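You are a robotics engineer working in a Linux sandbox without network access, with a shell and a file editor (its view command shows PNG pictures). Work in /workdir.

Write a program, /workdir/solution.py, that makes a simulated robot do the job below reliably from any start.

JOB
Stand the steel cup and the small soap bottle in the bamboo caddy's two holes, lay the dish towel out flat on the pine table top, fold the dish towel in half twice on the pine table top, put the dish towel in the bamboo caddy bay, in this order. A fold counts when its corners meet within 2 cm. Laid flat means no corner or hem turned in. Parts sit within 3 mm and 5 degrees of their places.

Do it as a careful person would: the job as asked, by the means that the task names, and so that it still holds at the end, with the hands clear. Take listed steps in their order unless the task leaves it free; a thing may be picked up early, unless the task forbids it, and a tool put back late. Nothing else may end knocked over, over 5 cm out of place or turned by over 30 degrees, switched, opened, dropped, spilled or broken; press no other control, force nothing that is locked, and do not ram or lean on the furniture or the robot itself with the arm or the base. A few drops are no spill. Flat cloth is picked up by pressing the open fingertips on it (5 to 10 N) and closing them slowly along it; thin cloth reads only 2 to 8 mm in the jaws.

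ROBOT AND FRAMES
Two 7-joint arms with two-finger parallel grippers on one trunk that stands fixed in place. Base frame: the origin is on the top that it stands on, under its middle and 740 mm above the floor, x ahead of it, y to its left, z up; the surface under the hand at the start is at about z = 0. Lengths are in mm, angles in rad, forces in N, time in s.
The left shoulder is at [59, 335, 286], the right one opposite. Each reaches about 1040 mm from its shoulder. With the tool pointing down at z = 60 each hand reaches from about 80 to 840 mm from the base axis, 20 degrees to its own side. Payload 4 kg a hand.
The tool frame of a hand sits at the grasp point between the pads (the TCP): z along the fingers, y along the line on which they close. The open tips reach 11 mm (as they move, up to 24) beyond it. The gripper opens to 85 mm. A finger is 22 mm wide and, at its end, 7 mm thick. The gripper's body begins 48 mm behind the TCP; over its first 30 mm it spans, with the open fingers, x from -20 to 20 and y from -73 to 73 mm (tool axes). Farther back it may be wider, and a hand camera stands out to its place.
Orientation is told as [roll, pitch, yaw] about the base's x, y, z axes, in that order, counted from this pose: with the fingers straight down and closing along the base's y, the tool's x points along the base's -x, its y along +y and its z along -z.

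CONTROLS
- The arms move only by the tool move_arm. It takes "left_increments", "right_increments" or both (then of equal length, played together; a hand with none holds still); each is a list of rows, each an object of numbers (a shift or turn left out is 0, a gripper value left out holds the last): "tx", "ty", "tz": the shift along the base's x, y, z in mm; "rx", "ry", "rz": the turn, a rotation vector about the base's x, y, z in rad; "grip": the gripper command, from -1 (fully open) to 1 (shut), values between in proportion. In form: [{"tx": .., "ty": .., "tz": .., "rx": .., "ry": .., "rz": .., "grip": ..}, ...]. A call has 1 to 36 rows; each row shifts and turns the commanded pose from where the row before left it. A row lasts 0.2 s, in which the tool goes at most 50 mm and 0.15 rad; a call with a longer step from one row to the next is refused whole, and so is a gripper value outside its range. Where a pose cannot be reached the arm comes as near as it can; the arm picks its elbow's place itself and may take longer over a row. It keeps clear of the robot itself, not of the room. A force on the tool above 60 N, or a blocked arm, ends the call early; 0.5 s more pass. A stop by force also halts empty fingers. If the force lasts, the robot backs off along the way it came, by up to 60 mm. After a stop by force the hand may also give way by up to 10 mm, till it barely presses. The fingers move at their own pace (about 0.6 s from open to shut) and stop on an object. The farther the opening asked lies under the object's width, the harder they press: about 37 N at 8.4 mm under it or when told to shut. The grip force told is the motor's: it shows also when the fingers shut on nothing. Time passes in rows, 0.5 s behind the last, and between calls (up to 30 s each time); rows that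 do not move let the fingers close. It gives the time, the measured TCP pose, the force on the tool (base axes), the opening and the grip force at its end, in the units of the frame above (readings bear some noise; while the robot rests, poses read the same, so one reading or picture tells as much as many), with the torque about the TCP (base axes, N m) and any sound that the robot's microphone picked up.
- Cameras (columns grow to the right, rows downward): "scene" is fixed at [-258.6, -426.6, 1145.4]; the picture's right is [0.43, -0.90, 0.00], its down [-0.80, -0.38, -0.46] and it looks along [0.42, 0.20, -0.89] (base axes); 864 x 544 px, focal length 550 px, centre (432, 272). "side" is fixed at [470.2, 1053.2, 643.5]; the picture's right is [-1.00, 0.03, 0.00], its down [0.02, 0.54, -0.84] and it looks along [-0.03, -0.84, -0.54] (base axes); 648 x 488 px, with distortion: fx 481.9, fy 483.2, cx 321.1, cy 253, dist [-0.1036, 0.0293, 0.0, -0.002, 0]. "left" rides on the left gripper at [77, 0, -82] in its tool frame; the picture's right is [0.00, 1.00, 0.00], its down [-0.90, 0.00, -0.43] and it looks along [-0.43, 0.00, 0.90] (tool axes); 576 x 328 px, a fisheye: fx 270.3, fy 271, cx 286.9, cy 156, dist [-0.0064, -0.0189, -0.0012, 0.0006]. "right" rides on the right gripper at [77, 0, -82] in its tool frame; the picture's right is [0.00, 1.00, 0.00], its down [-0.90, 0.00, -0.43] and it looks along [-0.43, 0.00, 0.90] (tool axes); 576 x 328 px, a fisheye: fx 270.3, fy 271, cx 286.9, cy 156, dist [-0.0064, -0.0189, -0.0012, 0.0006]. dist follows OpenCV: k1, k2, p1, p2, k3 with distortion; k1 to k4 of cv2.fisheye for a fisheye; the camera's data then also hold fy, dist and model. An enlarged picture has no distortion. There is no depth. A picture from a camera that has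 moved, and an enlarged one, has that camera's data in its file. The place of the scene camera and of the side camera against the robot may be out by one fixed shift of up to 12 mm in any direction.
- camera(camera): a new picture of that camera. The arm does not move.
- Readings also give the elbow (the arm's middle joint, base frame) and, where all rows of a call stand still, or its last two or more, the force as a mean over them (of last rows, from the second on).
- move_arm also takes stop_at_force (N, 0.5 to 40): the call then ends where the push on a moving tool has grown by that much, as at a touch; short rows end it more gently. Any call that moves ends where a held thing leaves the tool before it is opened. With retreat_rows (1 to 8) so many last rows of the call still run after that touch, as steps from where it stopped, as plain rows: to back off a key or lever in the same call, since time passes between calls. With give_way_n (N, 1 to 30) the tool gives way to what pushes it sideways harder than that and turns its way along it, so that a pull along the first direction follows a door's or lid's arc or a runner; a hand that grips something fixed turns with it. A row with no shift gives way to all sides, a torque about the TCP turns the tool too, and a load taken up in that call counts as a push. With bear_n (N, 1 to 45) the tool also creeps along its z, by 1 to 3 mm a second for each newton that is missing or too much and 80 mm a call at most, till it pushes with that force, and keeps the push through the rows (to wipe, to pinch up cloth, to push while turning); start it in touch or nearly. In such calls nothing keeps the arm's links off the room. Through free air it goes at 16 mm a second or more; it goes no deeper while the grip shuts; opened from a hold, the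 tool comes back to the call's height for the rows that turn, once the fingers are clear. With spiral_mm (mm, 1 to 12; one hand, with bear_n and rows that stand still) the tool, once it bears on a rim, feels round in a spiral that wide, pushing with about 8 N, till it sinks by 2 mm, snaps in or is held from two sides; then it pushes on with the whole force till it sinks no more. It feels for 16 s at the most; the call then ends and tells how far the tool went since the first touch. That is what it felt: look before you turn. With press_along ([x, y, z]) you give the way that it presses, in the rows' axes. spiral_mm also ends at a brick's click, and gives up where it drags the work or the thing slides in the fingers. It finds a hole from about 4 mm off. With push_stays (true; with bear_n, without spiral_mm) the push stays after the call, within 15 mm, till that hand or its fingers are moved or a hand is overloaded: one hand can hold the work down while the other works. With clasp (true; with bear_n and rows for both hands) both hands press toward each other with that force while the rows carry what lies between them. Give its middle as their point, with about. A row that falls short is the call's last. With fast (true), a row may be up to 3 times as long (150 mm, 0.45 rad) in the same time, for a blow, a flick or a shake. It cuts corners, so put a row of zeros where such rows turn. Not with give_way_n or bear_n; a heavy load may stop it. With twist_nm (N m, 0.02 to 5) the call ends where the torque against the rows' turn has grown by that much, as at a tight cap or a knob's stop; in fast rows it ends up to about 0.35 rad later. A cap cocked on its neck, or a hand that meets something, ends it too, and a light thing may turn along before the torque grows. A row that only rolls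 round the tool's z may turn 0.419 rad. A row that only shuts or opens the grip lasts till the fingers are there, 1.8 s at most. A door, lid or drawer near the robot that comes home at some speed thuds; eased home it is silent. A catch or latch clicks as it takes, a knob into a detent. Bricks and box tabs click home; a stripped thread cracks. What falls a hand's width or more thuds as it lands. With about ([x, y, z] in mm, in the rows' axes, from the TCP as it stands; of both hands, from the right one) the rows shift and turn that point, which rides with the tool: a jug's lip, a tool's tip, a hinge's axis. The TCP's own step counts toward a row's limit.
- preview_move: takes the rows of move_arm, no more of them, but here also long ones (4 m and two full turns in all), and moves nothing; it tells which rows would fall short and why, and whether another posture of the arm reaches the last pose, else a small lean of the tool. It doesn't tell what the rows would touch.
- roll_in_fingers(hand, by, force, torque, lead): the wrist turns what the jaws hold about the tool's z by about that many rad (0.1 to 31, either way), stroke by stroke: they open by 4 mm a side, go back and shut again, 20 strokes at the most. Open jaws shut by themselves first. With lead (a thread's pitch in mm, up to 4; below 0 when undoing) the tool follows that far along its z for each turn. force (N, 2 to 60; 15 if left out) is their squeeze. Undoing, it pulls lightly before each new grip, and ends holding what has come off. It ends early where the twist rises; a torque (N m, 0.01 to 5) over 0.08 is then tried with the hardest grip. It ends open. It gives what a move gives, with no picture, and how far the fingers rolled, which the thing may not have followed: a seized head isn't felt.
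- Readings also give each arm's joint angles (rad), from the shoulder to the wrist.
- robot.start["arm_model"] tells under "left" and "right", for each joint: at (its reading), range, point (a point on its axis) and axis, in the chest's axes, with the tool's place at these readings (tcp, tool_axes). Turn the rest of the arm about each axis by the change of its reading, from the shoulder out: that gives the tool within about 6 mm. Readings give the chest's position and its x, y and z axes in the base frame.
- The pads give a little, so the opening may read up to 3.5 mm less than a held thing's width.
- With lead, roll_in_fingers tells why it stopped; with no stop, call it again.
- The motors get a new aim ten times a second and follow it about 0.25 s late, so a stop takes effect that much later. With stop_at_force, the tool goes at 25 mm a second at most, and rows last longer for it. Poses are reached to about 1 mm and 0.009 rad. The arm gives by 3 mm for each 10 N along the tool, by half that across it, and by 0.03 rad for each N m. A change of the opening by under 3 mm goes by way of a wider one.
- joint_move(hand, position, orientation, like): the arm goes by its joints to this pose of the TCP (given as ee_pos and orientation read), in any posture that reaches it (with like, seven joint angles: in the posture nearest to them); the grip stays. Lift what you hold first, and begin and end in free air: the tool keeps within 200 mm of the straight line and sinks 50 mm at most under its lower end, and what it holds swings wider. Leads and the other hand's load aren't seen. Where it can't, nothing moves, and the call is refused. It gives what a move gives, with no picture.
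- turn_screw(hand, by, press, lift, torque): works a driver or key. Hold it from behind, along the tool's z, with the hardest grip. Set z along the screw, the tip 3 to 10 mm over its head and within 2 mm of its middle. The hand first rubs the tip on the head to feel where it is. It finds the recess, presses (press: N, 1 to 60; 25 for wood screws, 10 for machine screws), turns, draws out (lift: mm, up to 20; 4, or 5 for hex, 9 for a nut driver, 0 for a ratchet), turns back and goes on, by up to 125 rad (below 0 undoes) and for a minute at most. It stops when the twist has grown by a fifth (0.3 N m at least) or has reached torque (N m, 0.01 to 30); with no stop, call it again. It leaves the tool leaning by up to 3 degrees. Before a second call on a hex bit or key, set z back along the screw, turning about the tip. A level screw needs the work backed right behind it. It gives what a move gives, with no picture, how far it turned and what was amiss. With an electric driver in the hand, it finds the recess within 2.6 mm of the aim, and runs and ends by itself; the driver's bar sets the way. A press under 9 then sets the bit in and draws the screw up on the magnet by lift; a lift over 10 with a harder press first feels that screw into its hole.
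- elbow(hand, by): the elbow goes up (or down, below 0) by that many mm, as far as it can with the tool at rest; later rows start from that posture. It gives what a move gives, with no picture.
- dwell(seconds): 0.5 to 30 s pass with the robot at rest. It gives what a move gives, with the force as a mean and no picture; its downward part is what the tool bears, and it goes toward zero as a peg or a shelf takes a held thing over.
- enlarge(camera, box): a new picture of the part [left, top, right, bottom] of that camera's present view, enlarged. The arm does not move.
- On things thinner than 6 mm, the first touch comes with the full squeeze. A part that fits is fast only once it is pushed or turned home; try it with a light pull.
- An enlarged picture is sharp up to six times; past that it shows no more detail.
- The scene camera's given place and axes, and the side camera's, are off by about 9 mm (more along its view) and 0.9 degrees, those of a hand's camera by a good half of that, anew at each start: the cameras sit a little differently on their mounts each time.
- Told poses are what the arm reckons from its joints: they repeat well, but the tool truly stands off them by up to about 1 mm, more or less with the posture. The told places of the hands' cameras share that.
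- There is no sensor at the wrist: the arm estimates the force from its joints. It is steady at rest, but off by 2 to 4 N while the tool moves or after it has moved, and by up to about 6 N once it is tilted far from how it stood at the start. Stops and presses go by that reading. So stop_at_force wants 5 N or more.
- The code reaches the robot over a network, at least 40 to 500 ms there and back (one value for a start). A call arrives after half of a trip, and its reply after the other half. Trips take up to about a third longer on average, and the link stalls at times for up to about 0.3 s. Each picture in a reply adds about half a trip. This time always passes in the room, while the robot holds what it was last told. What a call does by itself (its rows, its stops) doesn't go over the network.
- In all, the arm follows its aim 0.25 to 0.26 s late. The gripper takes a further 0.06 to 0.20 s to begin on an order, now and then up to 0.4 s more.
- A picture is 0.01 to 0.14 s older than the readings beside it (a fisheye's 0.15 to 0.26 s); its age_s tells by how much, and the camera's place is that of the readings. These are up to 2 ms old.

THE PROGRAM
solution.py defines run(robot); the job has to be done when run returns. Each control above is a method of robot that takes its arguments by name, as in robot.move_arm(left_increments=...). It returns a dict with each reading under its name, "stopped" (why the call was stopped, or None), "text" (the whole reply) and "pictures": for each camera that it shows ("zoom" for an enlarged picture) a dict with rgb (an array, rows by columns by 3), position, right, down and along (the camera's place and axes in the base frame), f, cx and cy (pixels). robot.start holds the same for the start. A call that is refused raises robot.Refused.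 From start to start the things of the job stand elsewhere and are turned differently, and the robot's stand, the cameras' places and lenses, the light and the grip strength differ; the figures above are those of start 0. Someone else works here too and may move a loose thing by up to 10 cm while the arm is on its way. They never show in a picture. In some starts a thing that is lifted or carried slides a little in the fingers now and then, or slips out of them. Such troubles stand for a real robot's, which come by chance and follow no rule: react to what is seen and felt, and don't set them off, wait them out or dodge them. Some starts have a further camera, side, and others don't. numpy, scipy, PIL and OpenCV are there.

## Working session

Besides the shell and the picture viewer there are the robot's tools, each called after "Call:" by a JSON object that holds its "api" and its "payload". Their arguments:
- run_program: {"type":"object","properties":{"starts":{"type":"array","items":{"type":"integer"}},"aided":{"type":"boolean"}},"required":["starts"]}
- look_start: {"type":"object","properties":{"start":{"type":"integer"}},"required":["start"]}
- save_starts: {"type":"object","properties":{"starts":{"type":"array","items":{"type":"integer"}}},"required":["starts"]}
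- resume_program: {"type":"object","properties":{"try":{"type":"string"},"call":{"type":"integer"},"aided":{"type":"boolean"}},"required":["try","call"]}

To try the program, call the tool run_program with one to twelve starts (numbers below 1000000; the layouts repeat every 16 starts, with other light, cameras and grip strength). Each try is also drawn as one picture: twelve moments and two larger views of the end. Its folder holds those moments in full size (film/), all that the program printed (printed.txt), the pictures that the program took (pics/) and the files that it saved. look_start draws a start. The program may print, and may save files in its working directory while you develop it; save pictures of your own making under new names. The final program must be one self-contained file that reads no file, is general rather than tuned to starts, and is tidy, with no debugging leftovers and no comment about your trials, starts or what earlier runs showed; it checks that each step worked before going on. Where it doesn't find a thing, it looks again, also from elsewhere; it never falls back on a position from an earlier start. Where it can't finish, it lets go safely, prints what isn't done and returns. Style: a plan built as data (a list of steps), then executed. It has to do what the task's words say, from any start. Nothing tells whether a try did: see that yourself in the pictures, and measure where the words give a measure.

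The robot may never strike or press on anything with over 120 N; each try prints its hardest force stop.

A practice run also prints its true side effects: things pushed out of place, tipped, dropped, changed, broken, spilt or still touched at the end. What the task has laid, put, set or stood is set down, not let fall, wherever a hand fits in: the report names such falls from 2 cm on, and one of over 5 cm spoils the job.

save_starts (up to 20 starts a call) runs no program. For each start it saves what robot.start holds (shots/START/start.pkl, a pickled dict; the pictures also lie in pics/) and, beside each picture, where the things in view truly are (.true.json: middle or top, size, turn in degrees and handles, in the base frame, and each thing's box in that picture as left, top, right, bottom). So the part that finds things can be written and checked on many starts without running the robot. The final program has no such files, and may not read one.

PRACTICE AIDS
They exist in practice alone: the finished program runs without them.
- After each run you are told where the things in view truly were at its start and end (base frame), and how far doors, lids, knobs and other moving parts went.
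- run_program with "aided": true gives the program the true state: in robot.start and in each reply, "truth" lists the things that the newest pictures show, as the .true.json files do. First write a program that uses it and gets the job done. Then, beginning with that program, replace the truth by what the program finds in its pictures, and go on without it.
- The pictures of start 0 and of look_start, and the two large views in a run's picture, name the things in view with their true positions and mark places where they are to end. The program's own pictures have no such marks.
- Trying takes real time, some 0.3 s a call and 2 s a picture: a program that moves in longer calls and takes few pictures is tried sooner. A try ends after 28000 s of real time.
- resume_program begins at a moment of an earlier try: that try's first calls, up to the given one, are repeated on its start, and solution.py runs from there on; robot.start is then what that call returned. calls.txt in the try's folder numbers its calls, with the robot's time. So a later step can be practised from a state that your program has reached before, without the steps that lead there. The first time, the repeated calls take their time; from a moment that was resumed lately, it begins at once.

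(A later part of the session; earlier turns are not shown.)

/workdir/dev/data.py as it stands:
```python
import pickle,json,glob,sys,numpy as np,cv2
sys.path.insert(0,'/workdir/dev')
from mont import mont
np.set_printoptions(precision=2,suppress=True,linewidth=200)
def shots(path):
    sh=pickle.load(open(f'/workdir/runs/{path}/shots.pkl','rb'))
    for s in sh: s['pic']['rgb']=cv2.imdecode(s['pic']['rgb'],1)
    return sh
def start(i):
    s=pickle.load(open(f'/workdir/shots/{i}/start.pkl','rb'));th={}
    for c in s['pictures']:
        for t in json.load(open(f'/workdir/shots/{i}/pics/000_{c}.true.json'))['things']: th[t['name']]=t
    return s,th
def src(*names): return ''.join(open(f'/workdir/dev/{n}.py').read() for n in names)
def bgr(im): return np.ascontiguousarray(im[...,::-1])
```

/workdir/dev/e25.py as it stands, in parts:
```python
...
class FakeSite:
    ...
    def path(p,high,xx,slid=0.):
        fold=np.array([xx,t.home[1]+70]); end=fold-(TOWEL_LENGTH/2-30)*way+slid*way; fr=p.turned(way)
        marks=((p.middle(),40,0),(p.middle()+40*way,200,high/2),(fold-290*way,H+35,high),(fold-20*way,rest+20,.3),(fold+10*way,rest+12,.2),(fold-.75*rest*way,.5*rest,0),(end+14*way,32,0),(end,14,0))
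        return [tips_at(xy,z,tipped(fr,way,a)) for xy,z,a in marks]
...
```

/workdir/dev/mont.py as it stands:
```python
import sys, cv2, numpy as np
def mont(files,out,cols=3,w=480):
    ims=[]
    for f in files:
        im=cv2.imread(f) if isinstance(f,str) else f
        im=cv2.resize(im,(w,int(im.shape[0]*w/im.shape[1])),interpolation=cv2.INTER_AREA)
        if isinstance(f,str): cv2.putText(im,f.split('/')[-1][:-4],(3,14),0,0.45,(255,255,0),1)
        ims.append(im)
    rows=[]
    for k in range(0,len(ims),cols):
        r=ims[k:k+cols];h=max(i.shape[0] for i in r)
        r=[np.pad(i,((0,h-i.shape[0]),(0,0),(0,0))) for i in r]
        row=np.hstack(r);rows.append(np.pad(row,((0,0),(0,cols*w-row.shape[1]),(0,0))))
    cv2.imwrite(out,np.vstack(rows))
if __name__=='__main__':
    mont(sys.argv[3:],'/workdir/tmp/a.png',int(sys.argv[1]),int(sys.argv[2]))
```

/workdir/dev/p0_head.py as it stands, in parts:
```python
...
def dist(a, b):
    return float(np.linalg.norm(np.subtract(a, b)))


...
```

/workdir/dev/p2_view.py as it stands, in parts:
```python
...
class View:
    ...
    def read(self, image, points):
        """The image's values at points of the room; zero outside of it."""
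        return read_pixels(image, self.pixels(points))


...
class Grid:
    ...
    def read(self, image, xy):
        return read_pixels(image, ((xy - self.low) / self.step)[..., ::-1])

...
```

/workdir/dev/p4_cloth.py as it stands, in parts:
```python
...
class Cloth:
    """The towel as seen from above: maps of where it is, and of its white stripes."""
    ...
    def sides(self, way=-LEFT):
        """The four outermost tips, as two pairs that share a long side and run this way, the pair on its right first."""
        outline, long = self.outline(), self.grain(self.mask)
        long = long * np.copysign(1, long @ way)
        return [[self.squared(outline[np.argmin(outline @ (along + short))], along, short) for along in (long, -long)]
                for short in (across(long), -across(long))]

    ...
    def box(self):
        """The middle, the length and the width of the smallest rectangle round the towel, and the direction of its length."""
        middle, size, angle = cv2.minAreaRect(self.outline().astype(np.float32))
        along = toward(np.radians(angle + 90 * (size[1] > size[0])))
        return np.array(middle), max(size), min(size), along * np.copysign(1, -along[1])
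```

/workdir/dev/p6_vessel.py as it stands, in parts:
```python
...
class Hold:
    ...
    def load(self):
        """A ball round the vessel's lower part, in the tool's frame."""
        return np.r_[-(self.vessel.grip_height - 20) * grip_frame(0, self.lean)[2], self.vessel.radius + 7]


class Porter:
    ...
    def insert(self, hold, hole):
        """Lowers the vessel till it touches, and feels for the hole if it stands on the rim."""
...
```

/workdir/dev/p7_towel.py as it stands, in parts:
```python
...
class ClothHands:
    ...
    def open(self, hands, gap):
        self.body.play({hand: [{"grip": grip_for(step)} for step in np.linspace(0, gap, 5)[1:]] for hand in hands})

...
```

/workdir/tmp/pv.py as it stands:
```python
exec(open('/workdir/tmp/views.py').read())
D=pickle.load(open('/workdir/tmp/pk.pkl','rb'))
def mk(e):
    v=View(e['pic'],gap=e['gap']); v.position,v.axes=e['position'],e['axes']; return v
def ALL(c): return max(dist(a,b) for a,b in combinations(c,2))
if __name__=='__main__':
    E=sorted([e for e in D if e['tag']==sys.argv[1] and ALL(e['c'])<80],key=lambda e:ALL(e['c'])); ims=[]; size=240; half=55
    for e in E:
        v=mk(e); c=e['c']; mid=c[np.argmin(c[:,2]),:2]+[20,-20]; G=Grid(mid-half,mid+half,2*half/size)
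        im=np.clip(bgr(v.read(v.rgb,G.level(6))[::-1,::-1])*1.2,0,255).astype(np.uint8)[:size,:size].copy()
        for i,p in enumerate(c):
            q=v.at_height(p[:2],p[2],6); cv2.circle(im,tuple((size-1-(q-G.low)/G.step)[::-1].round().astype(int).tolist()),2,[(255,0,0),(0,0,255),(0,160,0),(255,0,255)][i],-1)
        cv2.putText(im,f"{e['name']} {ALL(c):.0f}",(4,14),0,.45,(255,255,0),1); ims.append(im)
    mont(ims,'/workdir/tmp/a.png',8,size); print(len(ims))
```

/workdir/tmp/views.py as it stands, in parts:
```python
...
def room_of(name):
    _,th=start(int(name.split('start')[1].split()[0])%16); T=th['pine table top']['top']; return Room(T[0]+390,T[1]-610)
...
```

View /workdir/tmp/a.png

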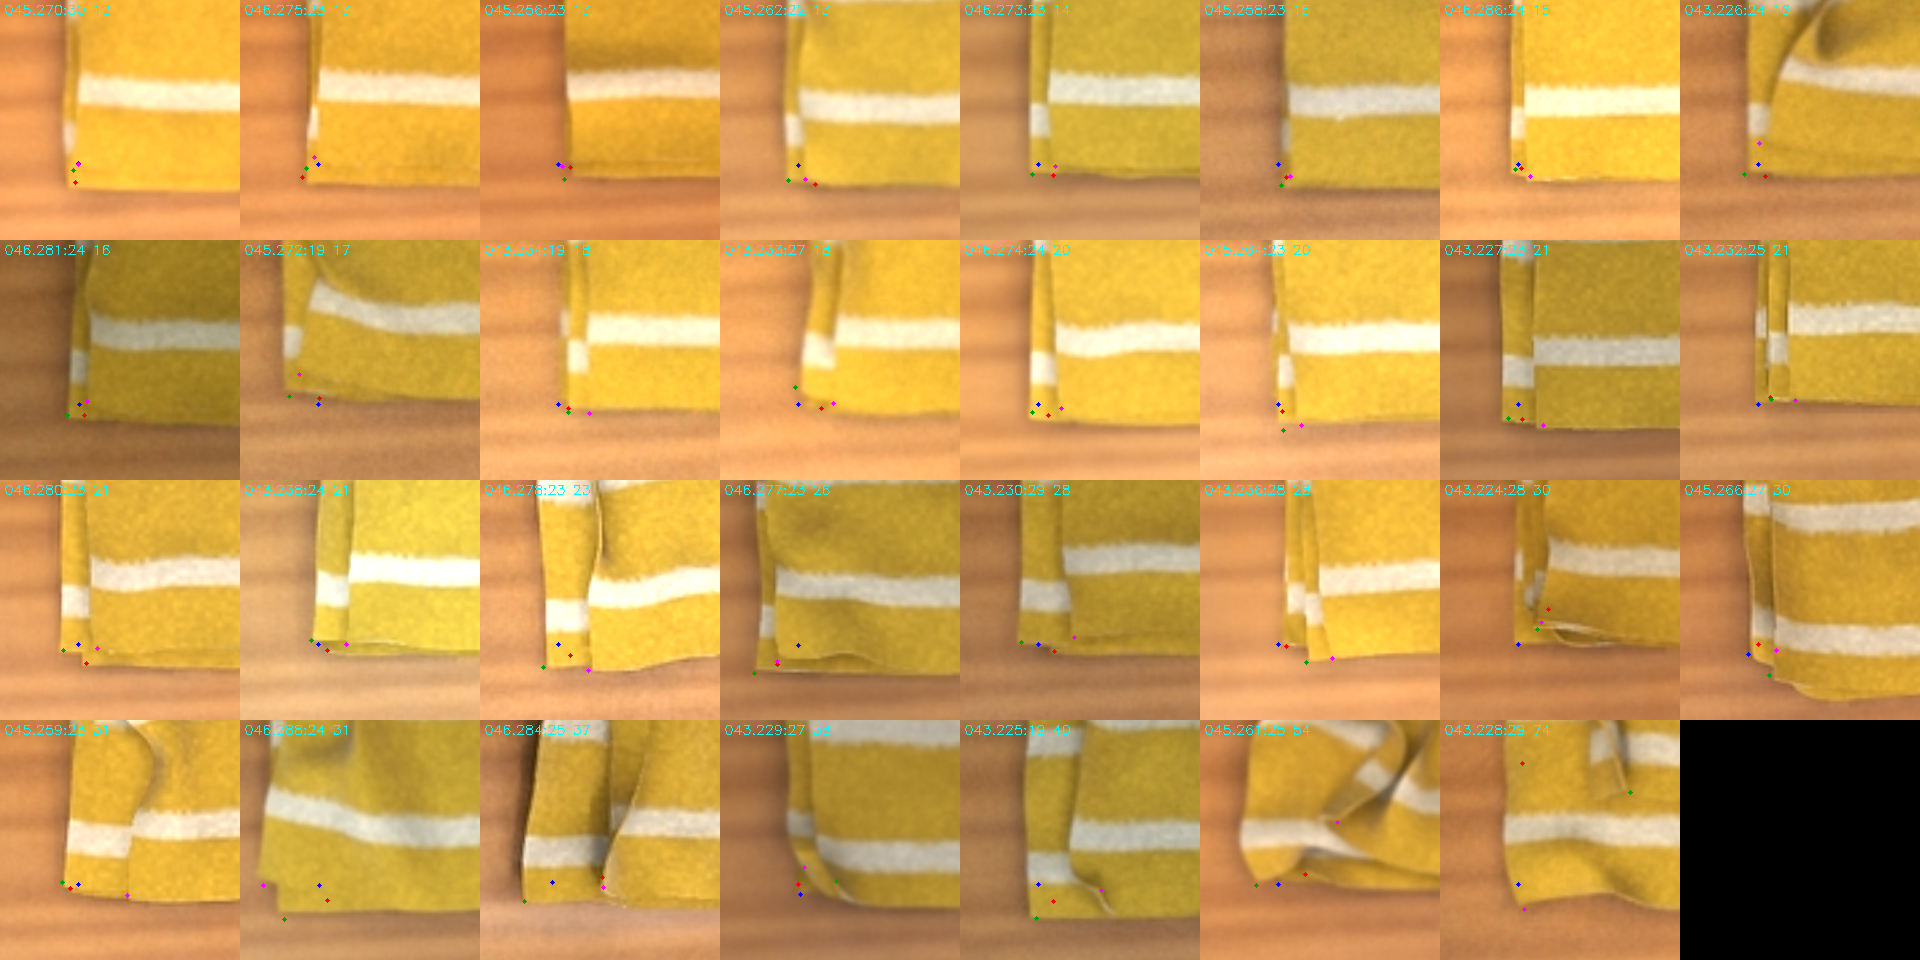

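```bash
cd /workdir && cat >> dev/p4_cloth.py <<'EOF'

    def lag(self, corner):
        """How far from a folded towel's end the top layer's first stripe stops or bends; the layer below has its own elsewhere."""
        u, v = np.arange(0, 76.0), np.arange(4, 56.0)
        white = self.grid.read(self.white, corner.p + u[:, None, None] * corner.long + v[:, None] * corner.short)
        stripe = white[48:].mean(axis=0)
        alike = np.minimum(white, stripe).sum(axis=1) / np.maximum(np.maximum(white, stripe).sum(axis=1), 1)
        return float(u[:48][alike[:48] < 0.55].max(initial=0))
EOF
cat > tmp/pf.py <<'EOF'
exec(open('/workdir/tmp/pv.py').read().split("if __name__")[0])
def note(*a): pass
def cloth(e):
    r,s=e['name'].split(':')[0].split('.'); return Cloth([mk(e)],room_of(f'x_start{s} 0'))
tag=sys.argv[1]
if tag=='fold1':
    rows=[]
    for e in D:
        if e['tag']!=tag: continue
        cl=cloth(e); near=min(cl.sides(),key=lambda s:s[0].p[0]+s[1].p[0]); c=e['c']; out=[]
        for k in near:
            i=np.argsort(np.linalg.norm(c[:,:2]-k.p,axis=1))[:2]; i=i[np.argsort(c[i,2])]; dd=c[i[1]]-c[i[0]]
            out.append(f"true {dist(*c[i]):3.0f} ({dd[:2]@k.long:3.0f},{dd[:2]@k.short:3.0f},{dd[2]:3.0f}) lag {cl.lag(k):2.0f} bl {k.blunt:4.1f} sc {k.score:.2f}")
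        f2=[ALL(x['c']) for x in D if x['tag']=='fold2' and x['name'].split(':')[0]==e['name'].split(':')[0]]
        rows.append((f2[0] if f2 else 999,e['name'],np.round(cl.box()[1:3]),*out))
    for r in sorted(rows,key=lambda r:r[0]): print(f'{r[0]:4.0f}',*r[1:],sep=' | ')
else:
    for e in sorted([e for e in D if e['tag']==tag],key=lambda e:ALL(e['c'])):
        cl=cloth(e); c=e['c']; ks=[k for s in cl.sides() for k in s]; k=min(ks,key=lambda k:dist(k.p,np.median(c[:,:2],axis=0)))
        print(e['name'],f"{ALL(c):4.0f} xy {ALL(c[:,:2]):4.0f}",np.round(cl.box()[1:3],1),f"lag {cl.lag(k):2.0f} bl {k.blunt:4.1f} sc {k.score:.2f} fill {cl.area/np.prod(cl.box()[1:3]):.3f}")
EOF
python tmp/pf.py fold2; python tmp/pf.py fold1
```

```text
045.270:30   12 xy    9 [208.5 153. ] lag  9 bl  4.3 sc 0.27 fill 0.972
046.275:23   13 xy   11 [207.8 153. ] lag  4 bl  1.1 sc 0.27 fill 0.973
045.256:23   13 xy    9 [211.7 154.2] lag  0 bl  1.5 sc 0.49 fill 0.969
045.262:22   13 xy   13 [211.5 154.5] lag  7 bl  4.7 sc 0.81 fill 0.968
046.273:23   14 xy   12 [211.9 152.5] lag  9 bl  2.9 sc 0.72 fill 0.980
045.258:23   15 xy   11 [211.5 153. ] lag  2 bl  1.1 sc 0.73 fill 0.977
046.286:24   15 xy   11 [207.  151.5] lag  5 bl  4.0 sc 0.87 fill 0.987
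043.226:24   16 xy   15 [213.2 156.5] lag 28 bl  3.2 sc 0.27 fill 0.964
046.281:24   16 xy   12 [212.8 151.1] lag  9 bl  3.1 sc 0.62 fill 0.974
045.272:19   17 xy   13 [212.6 155.8] lag 36 bl  4.2 sc 0.47 fill 0.950
043.234:19   18 xy   17 [208.7 153.1] lag 11 bl  3.3 sc 0.85 fill 0.972
043.233:27   18 xy   18 [210. 150.] lag 12 bl  5.1 sc 0.84 fill 0.957
046.274:24   20 xy   16 [210.  149.9] lag 11 bl  3.2 sc 0.85 fill 0.982
045.264:23   20 xy   17 [208.9 157.9] lag  7 bl  1.6 sc 0.89 fill 0.961
043.227:23   21 xy   18 [211.5 154.5] lag 14 bl  5.0 sc 0.80 fill 0.981
043.232:25   21 xy   19 [208.5 153. ] lag 14 bl  0.5 sc 0.85 fill 0.974
046.280:23   21 xy   18 [211.5 156. ] lag 34 bl  5.0 sc 0.59 fill 0.978
043.238:24   21 xy   16 [211.6 155.2] lag 14 bl  5.2 sc 0.70 fill 0.943
046.278:23   23 xy   22 [215.4 158.2] lag 19 bl  4.4 sc 0.59 fill 0.955
046.277:23   26 xy   23 [214.6 156.8] lag  7 bl -1.6 sc 0.67 fill 0.964
043.230:29   28 xy   26 [214.5 151.8] lag 21 bl  3.8 sc 0.33 fill 0.975
043.236:28   28 xy   27 [211.3 153.3] lag 15 bl  5.6 sc 0.80 fill 0.961
043.224:28   30 xy   22 [208.5 154.5] lag 15 bl  0.0 sc 0.74 fill 0.970
045.266:27   30 xy   20 [209.  170.4] lag 37 bl 16.7 sc 0.58 fill 0.918
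045.259:23   31 xy   31 [213.  151.5] lag 27 bl  3.2 sc 0.64 fill 0.970
046.288:24   31 xy   31 [213. 162.] lag 37 bl  7.9 sc 0.49 fill 0.943
046.284:25   37 xy   37 [224.7 152.6] lag 43 bl  2.6 sc 0.53 fill 0.949
043.229:27   38 xy   24 [211.5 157.5] lag 13 bl  6.8 sc 0.83 fill 0.956
043.225:19   40 xy   36 [216.  160.5] lag 20 bl  3.3 sc 0.43 fill 0.952
045.261:25   54 xy   48 [220.5 151.5] lag 47 bl 10.7 sc 0.69 fill 0.929
043.228:29   74 xy   71 [216.4 180.3] lag 25 bl -4.3 sc 0.51 fill 0.939
045.257:23  204 xy  204 [256.5 156. ] lag 47 bl  2.5 sc 0.75 fill 0.872
046.276:24  207 xy  207 [253.7 180.1] lag 31 bl  0.4 sc 0.39 fill 0.781
046.282:19  208 xy  207 [256.8 190.8] lag 34 bl 11.9 sc 0.42 fill 0.745
045.268:24  213 xy  213 [262.5 162. ] lag 27 bl  2.8 sc 0.27 fill 0.835
  12 | 045.270:24 | [417. 154.] | true   5 ( -3, -3,  3) lag  4 bl  0.1 sc 0.82 | true  12 (  9, -6,  7) lag  1 bl -0.5 sc 0.82
  13 | 046.275:17 | [424. 152.] | true  15 ( -7, -4, 13) lag  2 bl -0.8 sc 0.84 | true   8 (  3, -7,  0) lag  1 bl  0.7 sc 0.85
  13 | 045.256:17 | [422. 156.] | true  22 ( 11,  7, 17) lag  4 bl  1.5 sc 0.81 | true   5 ( -4, -3,  1) lag  2 bl  1.1 sc 0.82
  13 | 045.262:16 | [424. 153.] | true  16 (  9, -7, 11) lag  5 bl  4.7 sc 0.86 | true   7 ( -5, -5,  2) lag  5 bl  0.8 sc 0.86
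  14 | 046.273:17 | [423. 154.] | true  12 (  8, -4,  8) lag  4 bl  0.9 sc 0.84 | true   9 ( -6, -5,  5) lag  0 bl -1.9 sc 0.86
  15 | 045.258:17 | [424. 153.] | true  13 (  5, -4, 11) lag  2 bl  0.9 sc 0.88 | true   7 ( -5, -4,  2) lag  4 bl  5.7 sc 0.90
  15 | 046.286:18 | [421. 152.] | true  20 (  8,  5, 18) lag  1 bl  4.4 sc 0.84 | true   6 ( -5, -1,  4) lag  3 bl  1.2 sc 0.85
  16 | 043.226:18 | [423. 153.] | true  20 (  8,  5, 18) lag  2 bl  3.5 sc 0.85 | true   8 ( -6, -2,  5) lag  1 bl  0.1 sc 0.88
  16 | 046.281:18 | [424. 153.] | true   9 (  3, -4,  7) lag  2 bl  4.0 sc 0.88 | true   9 ( -6, -6,  3) lag  3 bl  2.5 sc 0.86
  17 | 045.272:13 | [420. 156.] | true  23 (  8, 12, 18) lag  1 bl  1.0 sc 0.86 | true   7 (  5, -5,  1) lag  2 bl  2.2 sc 0.86
  18 | 043.234:13 | [421. 154.] | true  10 (  5, -1,  9) lag  2 bl  2.5 sc 0.85 | true   6 ( -5, -3,  2) lag  2 bl  1.6 sc 0.88
  18 | 043.233:21 | [422. 151.] | true  13 ( 13, -1,  3) lag 10 bl  0.5 sc 0.80 | true   9 ( -6,  0,  6) lag  4 bl  5.4 sc 0.80
  20 | 046.274:18 | [423. 153.] | true  12 (  5, -2, 11) lag  1 bl  1.1 sc 0.86 | true   9 ( -6, -5,  5) lag  2 bl  1.8 sc 0.86
  20 | 045.264:17 | [423. 154.] | true  15 (  4, -1, 14) lag  2 bl  2.2 sc 0.85 | true   5 ( -4, -3,  2) lag  2 bl -0.7 sc 0.87
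  21 | 043.227:17 | [424. 154.] | true  13 (  2, -4, 12) lag  2 bl  0.1 sc 0.89 | true   4 ( -2, -2,  3) lag  4 bl  1.4 sc 0.86
  21 | 043.232:19 | [421. 151.] | true  28 ( 13, 11, 22) lag  2 bl  0.0 sc 0.87 | true   7 ( -4, -0,  6) lag  4 bl  1.3 sc 0.86
  21 | 046.280:17 | [423. 153.] | true  14 (  5, -6, 12) lag  2 bl  1.9 sc 0.86 | true   9 ( -7, -5,  1) lag  3 bl  1.7 sc 0.86
  21 | 043.238:18 | [419. 154.] | true  15 (  6, -2, 14) lag  8 bl -0.4 sc 0.84 | true  11 (  0,  0, 11) lag  3 bl  0.7 sc 0.87
  23 | 046.278:17 | [424. 153.] | true  17 (  8, -1, 15) lag  3 bl  7.5 sc 0.87 | true  10 ( -7, -5,  5) lag  1 bl -0.8 sc 0.86
  26 | 046.277:17 | [420. 155.] | true  18 ( -3,  0, 18) lag  0 bl  6.3 sc 0.89 | true   6 ( -4, -4,  1) lag  2 bl  1.3 sc 0.87
  28 | 043.230:23 | [424. 154.] | true  21 ( 11,  4, 17) lag 14 bl -0.7 sc 0.84 | true   8 ( -1, -8,  1) lag  4 bl  4.6 sc 0.88
  28 | 043.236:22 | [420. 154.] | true  11 (  6, -1,  9) lag  0 bl  0.7 sc 0.86 | true   9 (  8,  4,  0) lag  6 bl  3.4 sc 0.84
  30 | 043.224:22 | [419. 155.] | true  29 ( 18, 15, 15) lag 27 bl -3.2 sc 0.81 | true   3 (  1, -3,  1) lag  0 bl -2.7 sc 0.83
  30 | 045.266:21 | [426. 155.] | true   7 ( -5, -5,  2) lag  0 bl -0.4 sc 0.85 | true  24 ( 10,  7, 20) lag  4 bl  2.4 sc 0.83
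  31 | 045.259:17 | [420. 150.] | true   8 ( -3, -1,  7) lag  0 bl -0.2 sc 0.87 | true   4 (  0, -3,  2) lag  2 bl  1.9 sc 0.86
  31 | 046.288:18 | [425. 155.] | true  21 ( 10,  4, 18) lag  4 bl  5.8 sc 0.87 | true   8 ( -5, -5,  4) lag  2 bl -0.4 sc 0.90
  37 | 046.284:19 | [418. 156.] | true  23 ( 20,  2, 12) lag  5 bl  2.3 sc 0.86 | true  13 ( 12,  5,  0) lag  2 bl  0.3 sc 0.84
  38 | 043.229:21 | [425. 152.] | true   7 (  3, -4,  5) lag  0 bl -0.6 sc 0.69 | true  20 (  3,  7, 19) lag  3 bl  2.8 sc 0.86
  40 | 043.225:13 | [427. 154.] | true  13 (  7, -6,  9) lag  2 bl  2.4 sc 0.88 | true  31 (-23,-19,  5) lag  0 bl -0.9 sc 0.87
  54 | 045.261:19 | [424. 157.] | true  30 ( 21,  8, 20) lag  9 bl  1.9 sc 0.83 | true  12 (-10, -8,  2) lag  6 bl  4.9 sc 0.87
  74 | 043.228:23 | [422. 175.] | true  56 (  3,-56,  2) lag  1 bl -3.2 sc 0.88 | true  49 (-13, 48,  0) lag 15 bl  0.4 sc 0.81
 204 | 045.257:17 | [428. 153.] | true  22 (  8,  6, 19) lag  0 bl  1.9 sc 0.86 | true   3 ( -1, -2,  2) lag  3 bl  2.4 sc 0.86
 207 | 046.276:18 | [423. 153.] | true  20 (  3,  1, 20) lag  2 bl -1.2 sc 0.84 | true   8 ( -6, -1,  5) lag  2 bl -0.0 sc 0.86
 208 | 046.282:13 | [422. 153.] | true  10 (  5,  0,  9) lag  2 bl  1.5 sc 0.87 | true   9 ( -6, -3,  6) lag  0 bl -2.4 sc 0.88
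 213 | 045.268:18 | [424. 154.] | true  15 ( 10, -4, 10) lag  3 bl  2.3 sc 0.84 | true   8 ( -7, -2,  2) lag  2 bl  0.5 sc 0.84
```

```bash
cd /workdir && python - <<'EOF'
import pickle,glob,collections
for f in sorted(glob.glob('runs/0*/log.pkl')):
    try: L=pickle.load(open(f,'rb'))
    except Exception as e: continue
    for i,e in enumerate(L):
        s=e['state'].get('stopped') or ''
        if 'left the tool' in s or 'slip' in s:
            p=L[i-1]['state'] if 'left_finger_gap' in L[i-1]['state'] else L[i-2]['state']
            print(f[5:-8],i,s[:50],p.get('left_finger_gap'),p.get('right_finger_gap'),e['state']['right_ee_pos'],e['state']['left_ee_pos'])
EOF
grep -l "stood\|confirm" runs/*/notes.txt | wc -l; cat dev/p3_find.py; cat dev/e29.py
```

```text
24
# ---------------------------------------------------------------- finding the room and the rigid things

TABLE_MAP, TABLE_SIZE = ((-150, -950), (900, 800)), (793.0, 1211.0)
CADDY_HALF, CADDY_TOP, CADDY_FLOOR = np.array([168.0, 103.0]), 40.0, 6.0
BAY_MIDDLE, BAY_HALF = np.array([36.0, 0.0]), np.array([123.0, 95.0])


@dataclass(frozen=True)
class Vessel:
    """A round thing with a hole of its own, given in the caddy's axes.

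    `rings` (radius, height) enclose its top, which looks dark in the mix of colours `shade`.
    """
    name: str
    radius: float
    height: float
    grip_height: float
    hole: tuple
    hole_radius: float
    rings: tuple
    shade: tuple


CUP = Vessel("steel cup", 27.5, 85.0, 70.0, (-128.0, 50.0), 28.5, ((27.5, 85.0),), (1.5, 0.0, -0.9))
BOTTLE = Vessel("soap bottle", 21.0, 118.0, 76.0, (-128.0, -45.0), 22.0,
                ((21.0, 73.0), (21.0, 80.0), (16.5, 89.0), (11.5, 107.0), (7.0, 116.5)), (0.0, 0.6, 0.4))


@dataclass
class Caddy:
    middle: np.ndarray
    yaw: float

    def place(self, local):
        axis = toward(self.yaw)
        return self.middle + np.asarray(local, float) @ np.array([axis, across(axis)])

    def outline(self, empty):
        """The rims of the empty holes and the edges of the top, each with its darker side on the right."""
        edges = []
        for vessel in empty:
            points, tangents = ring_points(self.place(vessel.hole), vessel.hole_radius, CADDY_TOP)
            edges.append((points, -tangents))
        corners = self.place(CADDY_HALF * [[1, 1], [-1, 1], [-1, -1], [1, -1], [1, 1]])
        for a, b in zip(corners, corners[1:]):
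            edges.append(line_points(at(a + 0.03 * (b - a), CADDY_TOP), at(b - 0.03 * (b - a), CADDY_TOP), 20))
        return join(edges)


def wall_shade(yellow, strength):
    return ramp(yellow, 0.12, 0.18) * ramp(strength, 0.6, 0.45)


def find_walls(views):
    """Where the table meets the wall ahead and the wall on the right; None for one that does not show."""
    grid = Grid(*TABLE_MAP, 4.0)
    ahead, beside = 0, 0
    for view, weight in views:
        yellow, strength, _ = tints(view.rgb)
        wood = view.read(ramp(strength, 0.5, 0.7) * ramp(yellow, 0.2, 0.14) * view.free(), grid.level(0))
        wall = view.read(wall_shade(yellow, strength) * view.free(), grid.level(0))
        for cells in (1, 2, 4, 7):
            ahead = ahead + weight * (np.roll(wood, cells, 0) * np.roll(wall, -cells, 0)).sum(axis=1)
            beside = beside + weight * (np.roll(wood, -cells, 1) * np.roll(wall, cells, 1)).sum(axis=0)
    ahead, beside = ndimage.gaussian_filter1d(ahead, 1), ndimage.gaussian_filter1d(beside, 1)
    corner = grid.place([np.argmax(ahead), np.argmax(beside)])
    return [float(c) if votes.max() > 12 else None for c, votes in zip(corner, (ahead, beside))]


def find_caddy(views, yaw=None):
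    """The caddy's rough place from its paler wood and its two dark holes, near a yaw if one is given; or None."""
    grid = Grid(*TABLE_MAP, 6.0)
    pale, dark, seen = np.zeros((3,) + grid.xy.shape[:2], np.float32)
    for view in views:
        yellow, strength, bright = tints(view.rgb)
        wood = view.read(ramp(strength, 0.5, 0.65) * ramp(yellow, 0.3, 0.2) * view.free(), grid.level(CADDY_TOP))
        light = view.read(np.log(bright), grid.level(CADDY_TOP))
        around = blur(light * wood, 4) / (blur(wood, 4) + 1e-3)
        pale += wood * view.read(2 * ramp(yellow, 0.02, 0.07) - 1, grid.level(CADDY_TOP))
        dark += wood * np.clip((around - light) / 0.25, -1, 1)
        seen += wood
    pale, dark = pale / np.maximum(seen, 1), dark / np.maximum(seen, 1)
    offsets = Grid((-222, -222), (223, 223), grid.step).xy
    best = (0.0, None)
    for yaw in np.radians(np.arange(0, 360, 5)) if yaw is None else yaw + np.radians(np.arange(-60, 61, 5)):
        local = offsets @ np.array([toward(yaw), across(toward(yaw))]).T
        out = (np.abs(local) - CADDY_HALF).max(axis=-1)
        shape = np.where(out < 0, 0.4 + 0.6 * (out > -30), -1.0 * (out < 30))
        holes = sum(np.linalg.norm(local - v.hole, axis=-1) < v.hole_radius for v in (CUP, BOTTLE))
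        score = (cv2.filter2D(pale, -1, shape / np.abs(shape).sum(), borderType=cv2.BORDER_CONSTANT)
                 + cv2.filter2D(dark, -1, 0.5 * holes / holes.sum(), borderType=cv2.BORDER_CONSTANT))
        middle, value = grid.peak(score)
        if value > best[0]:
            best = (value, Caddy(middle, float(wrap(yaw))))
    return best[1] if best[0] > 0.45 else None


def fit_caddy(view, rough, empty):
    """The caddy's exact place from its edges, or None if they are not where they should be."""
    image = np.log(blur(view.rgb[..., 1], 0.7) + 10)
    figures, share = fit_edges(view, image, lambda f: Caddy(f[:2], f[2]).outline(empty),
                               np.r_[rough.middle, rough.yaw], np.array([30, 30, 0.2]), (14, 7, 3, 1.5), 0.06, view.free())
    return Caddy(figures[:2], float(figures[2])) if share > 0.55 else None


def disc(radius, step, inner=-1.0):
    reach = np.ceil(radius / step) * step
    away = np.linalg.norm(Grid((-reach, -reach), (reach + 1, reach + 1), step).xy, axis=-1)
    kernel = (away <= radius) & (away > inner)
    return kernel / kernel.sum()


def top_outline(view, vessel, place, foot):
    """The outline of a standing vessel's top as a camera sees it, with the top on its right."""
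    points = np.concatenate([ring_points(place, radius, foot + z, 60)[0] for radius, z in vessel.rings])
    pixels = view.pixels(points)
    hull = cv2.convexHull(pixels.astype(np.float32), returnPoints=False)[:, 0]
    hull = np.r_[hull, hull[0]]
    along = np.r_[0, np.cumsum(np.linalg.norm(np.diff(pixels[hull], axis=0), axis=1))]
    marks = np.linspace(0, along[-1], 48, endpoint=False)
    points = np.stack([np.interp(marks, along, axis) for axis in points[hull].T], axis=1)
    return points, unit(np.roll(points, -1, axis=0) - np.roll(points, 1, axis=0))


def fit_vessel(view, vessel, rough, reach, foot=0.0):
    """The exact place of a vessel that stands near the rough one; None if it does not show there."""
    shade = np.log(blur(view.rgb, 0.7) + 4) @ np.float32(vessel.shade)
    points, tangents = top_outline(view, vessel, rough, foot)
    shifts = Grid((-reach, -reach), (reach + 1, reach + 1), 0.75).level(0).reshape(-1, 3)
    pixels, normals = edge_normals(view, points + shifts[:, None], tangents)
    inner, outer = (read_pixels(shade, pixels + side * normals) for side in (3, -3))
    score = (ramp(outer - inner, 0.05, 0.55) * read_pixels(view.free(), pixels)).mean(axis=1)
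    near = np.linalg.norm(shifts - shifts[np.argmax(score)], axis=1) < 3
    return rough + np.average(shifts[near, :2], axis=0, weights=score[near] ** 12) if score.max() > 0.65 else None


def find_vessel(view, vessel, room):
    """Where the cup or the bottle stands on the table; None if it does not show."""
    grid = Grid((room.back - TABLE_SIZE[0], room.right), (room.back, room.right + TABLE_SIZE[1]), 3.0)
    yellow, strength, bright = tints(view.rgb)
    free = view.free()

    def share(image, z, radius, inner=-1.0):
        return cv2.filter2D(view.read(image * free, grid.level(z)), -1, disc(radius, grid.step, inner))

    if vessel is CUP:
        steel = ramp(strength, 0.55, 0.35) * (1 - wall_shade(yellow, strength))
        score = (share(steel, vessel.height, 24) * np.sqrt(np.abs(share(ramp(bright, 0.9, 0.65), vessel.height, 24)))
                 * share(1 - steel, vessel.height, 42, 32))
    else:
        amber = ramp(strength - 2 * yellow, 1.4, 1.7)
        score = (share(ramp(bright, 0.5, 0.35) * (1 - amber), vessel.height - 5, 8)
                 * np.minimum(share(amber, 82, 20, 12) / 0.45, 1))
    score = blur(score, 1.0)
    for _ in range(3):
        rough, value = grid.peak(score)
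        place = fit_vessel(view, vessel, rough, 14) if value > 0.25 else None
        if place is not None:
            return place
        score[np.linalg.norm(grid.xy - rough, axis=-1) < 30] = 0
    return None
def nudge(t,P,by,h='left'):
    b=t.body; S=Stower(t); t.park(other_hand(h)); S.anchor(h,P,np.array([0,1.])); f=b.force(h)[2]
    b.move({h:[b.pose(h).shifted(at(by,0))]},stride=3,rest=1); t.rise([h]); note('nudge',by,f)
def run(robot):
    d,b,site=begin(robot); t=ClothHands(site); S,F,W,P=Spreader(t),Folder(t),Stower(t),Porter(site); ch=G['ch']
    def attempt(f,n,*a):
        for k in range(n):
            try: f(*a); return True
            except Trouble as e:
                note('TROUBLE',f.__name__,e)
                if f.__name__ in('spread','once','twice','stow','nudge'): t.let_go()
    try:
        attempt(site.survey,2)
        for v in (CUP,BOTTLE): attempt(P.stand,3,v)
        t0=d.t; note('vessels',d.t,[v.name for v in site.empty]); _s=t.survey
        def survey(*a):
            if d.t>t0+520: raise TimeoutError
            return _s(*a)
        t.survey=survey
        while True:
            V.update(short1=ch(2,5),inset2=ch(78,90),lean2=ch((-.6,-.3,0.),(-.3,0.)),bite2=ch(Bite(46,54,3,1),Bite(52,60,3,1),Bite(49,57,2,.5)),scoop=ch(22,30)); note(V)
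            if not attempt(S.spread,1): break
            if not attempt(F.once,1): continue
            watch('fold1',t.survey()); c=own()
            if max(dist(c[0],c[1]),dist(c[2],c[3]))>32: continue
            if not attempt(F.twice,1): continue
            cl=t.survey(); watch('fold2',cl)
            if not is_packet(cl): continue
            m,_,_,out=cl.box(); attempt(nudge,1,t,m-40*out-[30,0],np.array(ch([0,10.],[0,10.],[8.,0],[-8.,0]))); watch('nudged',t.survey())
            if d.t<t0+200: continue
            if attempt(W.stow,1): watch('stow',t.survey()); print('ALL',round(ALL())); break
    except (Trouble,TimeoutError) as e: print('TROUBLE',repr(e)); note('END',e)
    finally: d.save()Traceback (most recent call last):
  File "<stdin>", line 6, in <module>
KeyError: 'state'
```

```bash
cd /workdir && python - <<'EOF'
import pickle,glob,collections
n=0
for f in sorted(glob.glob('runs/0*/log.pkl')):
    try: L=pickle.load(open(f,'rb'))
    except Exception as e: continue
    if not L or not isinstance(L[0],dict) or 'state' not in L[0]: continue
    n+=1
    for i,e in enumerate(L):
        s=e['state'].get('stopped') or ''
        if 'left the tool' in s or 'slip' in s:
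            p=next(x['state'] for x in L[i-1::-1] if 'left_finger_gap' in x['state'])
            print(f[5:-8],i,s[:40],p.get('left_finger_gap'),p.get('right_finger_gap'),e['state']['right_ee_pos'],e['state']['left_ee_pos'])
print(n)
EOF
grep -h "TROUBLE stand\|TROUBLE survey" runs/*/notes.txt | sort | uniq -c; grep -c "" runs/039_start167/notes.txt; tail -12 runs/039_start167/notes.txt | cut -c1-150
```

```text
010_start1 70 stopped in row 2 (right hand): the held  2.0 6.8 [596.8, -138.7, 64.6] [522.7, 236.6, 68.7]
010_start13 41 stopped in row 2 (right hand): the held  2.9 7.2 [612.2, -139.3, 65.4] [437.1, 179.0, 69.2]
010_start13 99 stopped in row 7 (left hand): the held t 1.2 2.4 [598.3, -173.2, 237.1] [589.9, 182.7, 240.7]
010_start14 28 stopped in row 8 (left hand): the held t 44.4 85.2 [459.7, -242.4, 179.1] [290.0, 192.2, 26.7]
010_start15 87 stopped in row 14 (right hand): the held 85.2 1.2 [364.7, -288.3, 271.8] [460.0, 328.0, 179.9]
010_start6 75 stopped in row 8 (left hand): the held t 1.3 2.4 [651.1, -153.1, 320.0] [650.5, 189.5, 318.5]
010_start8 36 stopped in row 11 (right hand): the held 2.4 1.4 [649.4, -123.3, 318.2] [647.1, 163.0, 315.4]
011_start16 13 stopped in row 4 (right hand): the held  85.0 7.7 [438.0, 281.5, 62.3] [300.1, 392.6, 303.3]
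011_start16 104 stopped in row 3 (left hand): the held t 7.7 85.0 [460.2, -292.6, 179.9] [554.0, 354.4, 30.5]
011_start28 22 stopped in row 7 (right hand): the held  85.2 1.2 [541.0, 278.1, 77.2] [407.5, 436.6, 303.3]
012_start4 16 stopped in row 4 (right hand): the held  85.0 53.9 [207.0, -421.1, 123.9] [415.7, 349.7, 289.7]
013_start26 34 stopped in row 4 (right hand): the held  85.1 15.6 [270.0, -497.1, 133.1] [518.6, 163.2, 227.6]
024_start108 69 stopped in row 8 (left hand): the held t 0.8 85.0 [460.7, -196.3, 179.7] [435.9, 395.0, 108.2]
024_start110 128 stopped in row 3 (right hand): the held  7.0 0.0 [526.7, -113.3, 34.8] [507.7, 257.5, 33.4]
024_start96 25 stopped in row 3 (right hand): the held  85.3 3.6 [498.3, 285.4, 32.6] [460.4, 493.8, 179.9]
029_start130 28 stopped in row 8 (right hand): the held  85.1 0.8 [484.5, 154.7, 95.2] [460.5, 479.2, 179.6]
029_start142 183 stopped in row 9 (left hand): the held t 48.0 48.4 [372.6, -133.8, 26.3] [360.7, 252.1, 25.8]
029_start143 16 stopped in row 8 (right hand): the held  85.2 0.8 [466.3, 228.7, 93.9] [460.2, 503.2, 180.0]
035_start131 10 stopped in row 8 (left hand): the held t 5.9 85.0 [460.7, -416.8, 180.3] [484.1, -60.3, 103.3]
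038_start148 17 stopped in row 3 (right hand): the held  85.3 54.1 [206.8, -421.2, 127.6] [503.1, 343.9, 282.5]
039_start167 43 stopped in row 4 (right hand): the held  48.4 48.1 [497.6, -5.8, 26.3] [375.5, 306.0, 25.8]
042_start209 46 stopped in row 7 (left hand): the held t 2.3 3.1 [655.2, -167.0, 332.7] [655.7, 166.9, 334.1]
044_start254 95 stopped in row 3 (right hand): the held  5.2 6.3 [346.3, -73.6, 32.7] [288.3, 237.6, 36.5]
045_start260 42 stopped in row 11 (left hand): the held  0.9 3.2 [605.7, -50.2, 331.9] [604.7, 298.2, 331.7]
045_start260 88 stopped in row 17 (left hand): the held  0.9 3.5 [604.6, -58.7, 332.1] [604.7, 304.6, 331.8]
045_start260 125 stopped in row 4 (right hand): the held  48.4 48.4 [614.7, 148.5, 25.6] [381.0, 270.2, 25.2]
046_start273 39 stopped in row 3 (left hand): the held t 7.8 4.0 [464.3, -105.1, 35.0] [598.4, 179.7, 31.2]
213
      1 TROUBLE stand stopped in row 3 (right hand): the held thing left the tool; the commanded pose is now the measured one
      2 TROUBLE stand the soap bottle is not in its hole
35
swept #18 @109 294 571 232 1|301 225 15|280 -177 1|538 -172 15 o 0.95 top 24 P 270 258 ALL 502 
press [np.float64(4.0), np.float64(5.0)]
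== spread #19 @118 313 571 232 1|294 224 17|280 -177 1|538 -172 15 o 0.95 top 24 P 278 258 ALL 502 A0.97 box[414. 299.] flaw2.5
take left [574. 192.] -2.0 -0.3 [-6. -3.]
take right [ 552. -138.] -1.7 0 [-3. 12.]
gap [3.2, 2.3]
lay ['left', 'right'] 42
taut 335
opened #22 @147 397 287 206 23|565 206 1|556 -208 7|272 -181 19 o 0.96 top 28 P 279 286 ALL 494 
swept #23 @149 400 278 207 1|565 206 1|556 -208 7|264 -184 2 o 0.99 top 14 P 287 293 ALL 500 
press [np.float64(0.0), np.float64(4.0)]
END 
```

```bash
cd /workdir && grep -l "TROUBLE stand" runs/*/notes.txt | while read f; do echo $f; grep -n -E "confirm|TROUBLE stand|vessels" $f | cut -c1-120; done; python - <<'EOF'
import pickle,sys
sys.path.insert(0,'dev')
from data import *
for r,i in (('013_start26',34),('012_start4',16),('038_start148',17)):
    L=pickle.load(open(f'runs/{r}/log.pkl','rb'))
    for e in L[i-1:i+3]: print(r,e['name'],(e['state'].get('stopped') or '')[:30],e['state'].get('right_ee_pos'),e['state'].get('right_finger_gap'))
    for s in shots(r):
        print(int(s['t']),[(t['name'][:9],t.get('centre'),t.get('tilt_deg',t.get('tilted_deg'))) for t in s['truth'] or [] if 'cup' in t['name'] or 'bottle' in t['name']],end=' ') if s['t']>L[i]['state']['time_s'] and s['t']<L[i]['state']['time_s']+40 else None
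    print()
print([t for t in shots('038_start148')[3]['truth'] if 'cup' in t['name']])
EOF
cat runs/039_start167/printed.txt | tail -5; ls runs/039_start167 runs/039_start167/film
```

```text
runs/038_start144/notes.txt
1:confirm steel cup [0.43280864 0.76767205]
2:confirm soap bottle False
3:TROUBLE stand the soap bottle is not in its hole
4:confirm soap bottle False
5:TROUBLE stand the soap bottle is not in its hole
6:confirm soap bottle [-1.41440402 -0.58698326]
7:vessels 146.3 []
runs/038_start148/notes.txt
1:TROUBLE stand stopped in row 3 (right hand): the held thing left the tool; the commanded pose is now the measured one
2:confirm steel cup [0.33769853 0.28599218]
3:confirm soap bottle [ 0.68320669 -0.0885125 ]
4:vessels 185.1 []
013_start26 move_arm  [248.0, -564.0, 134.6] 15.6
013_start26 move_arm stopped in row 4 (right hand): [270.0, -497.1, 133.1] 0.0
013_start26 move_arm  [270.0, -497.0, 133.0] 58.7
013_start26 move_arm  [270.0, -497.0, 162.3] 58.7
75 [('steel bru', [279.0, -296.0, 49.0], None), ('small soa', [261.0, -559.0, 20.0], None)] 77 [('steel bru', [279.0, -296.0, 49.0], None), ('small soa', [261.0, -559.0, 20.0], None)] 79 [('steel bru', [279.0, -296.0, 49.0], None), ('small soa', [261.0, -559.0, 20.0], None)] 83 [('steel bru', [279.0, -296.0, 49.0], None), ('small soa', [261.0, -559.0, 20.0], None)] 87 [('steel bru', [279.0, -296.0, 49.0], None), ('small soa', [261.0, -559.0, 20.0], None)] 91 [('steel bru', [279.0, -296.0, 49.0], None), ('small soa', [261.0, -559.0, 20.0], None)] 94 [('steel bru', [279.0, -296.0, 49.0], None), ('small soa', [261.0, -559.0, 20.0], None)] 107 [('steel bru', [279.0, -296.0, 49.0], None), ('small soa', [261.0, -559.0, 20.0], None)] 
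012_start4 enlarge  None None
012_start4 move_arm stopped in row 4 (right hand): [207.0, -421.1, 123.9] 0.0
012_start4 enlarge  None None
012_start4 enlarge  None None

038_start148 move_arm  [206.4, -421.4, 70.4] 54.1
038_start148 move_arm stopped in row 3 (right hand): [206.8, -421.2, 127.6] 0.0
038_start148 move_arm  [206.8, -421.2, 127.6] 70.7
038_start148 move_arm  [206.7, -421.1, 128.9] 70.7
85 [('steel bru', [196.0, -440.0, 43.0], None), ('small soa', [376.0, -436.0, 59.0], None)] 88 [('steel bru', [196.0, -440.0, 43.0], None), ('small soa', [376.0, -436.0, 59.0], None)] 
[{'name': 'steel brush cup', 'centre': [207.0, -421.0, 43.0], 'size': [55.0, 55.0, 85.0], 'yaw': 118.0, 'tilt': 0, 'foot_top_z': [0.0, 85.0]}]
TROUBLE TimeoutError()
runs/039_start167:
calls.txt
film
film.png
log.pkl
notes.txt
pics
printed.txt
shots.pkl
solution.py

runs/039_start167/film:
00_0s.png
01_18s.png
02_43s.png
03_68s.png
04_97s.png
05_121s.png
06_145s.png
07_189s.png
08_239s.png
09_281s.png
10_350s.png
11_404s.png
```

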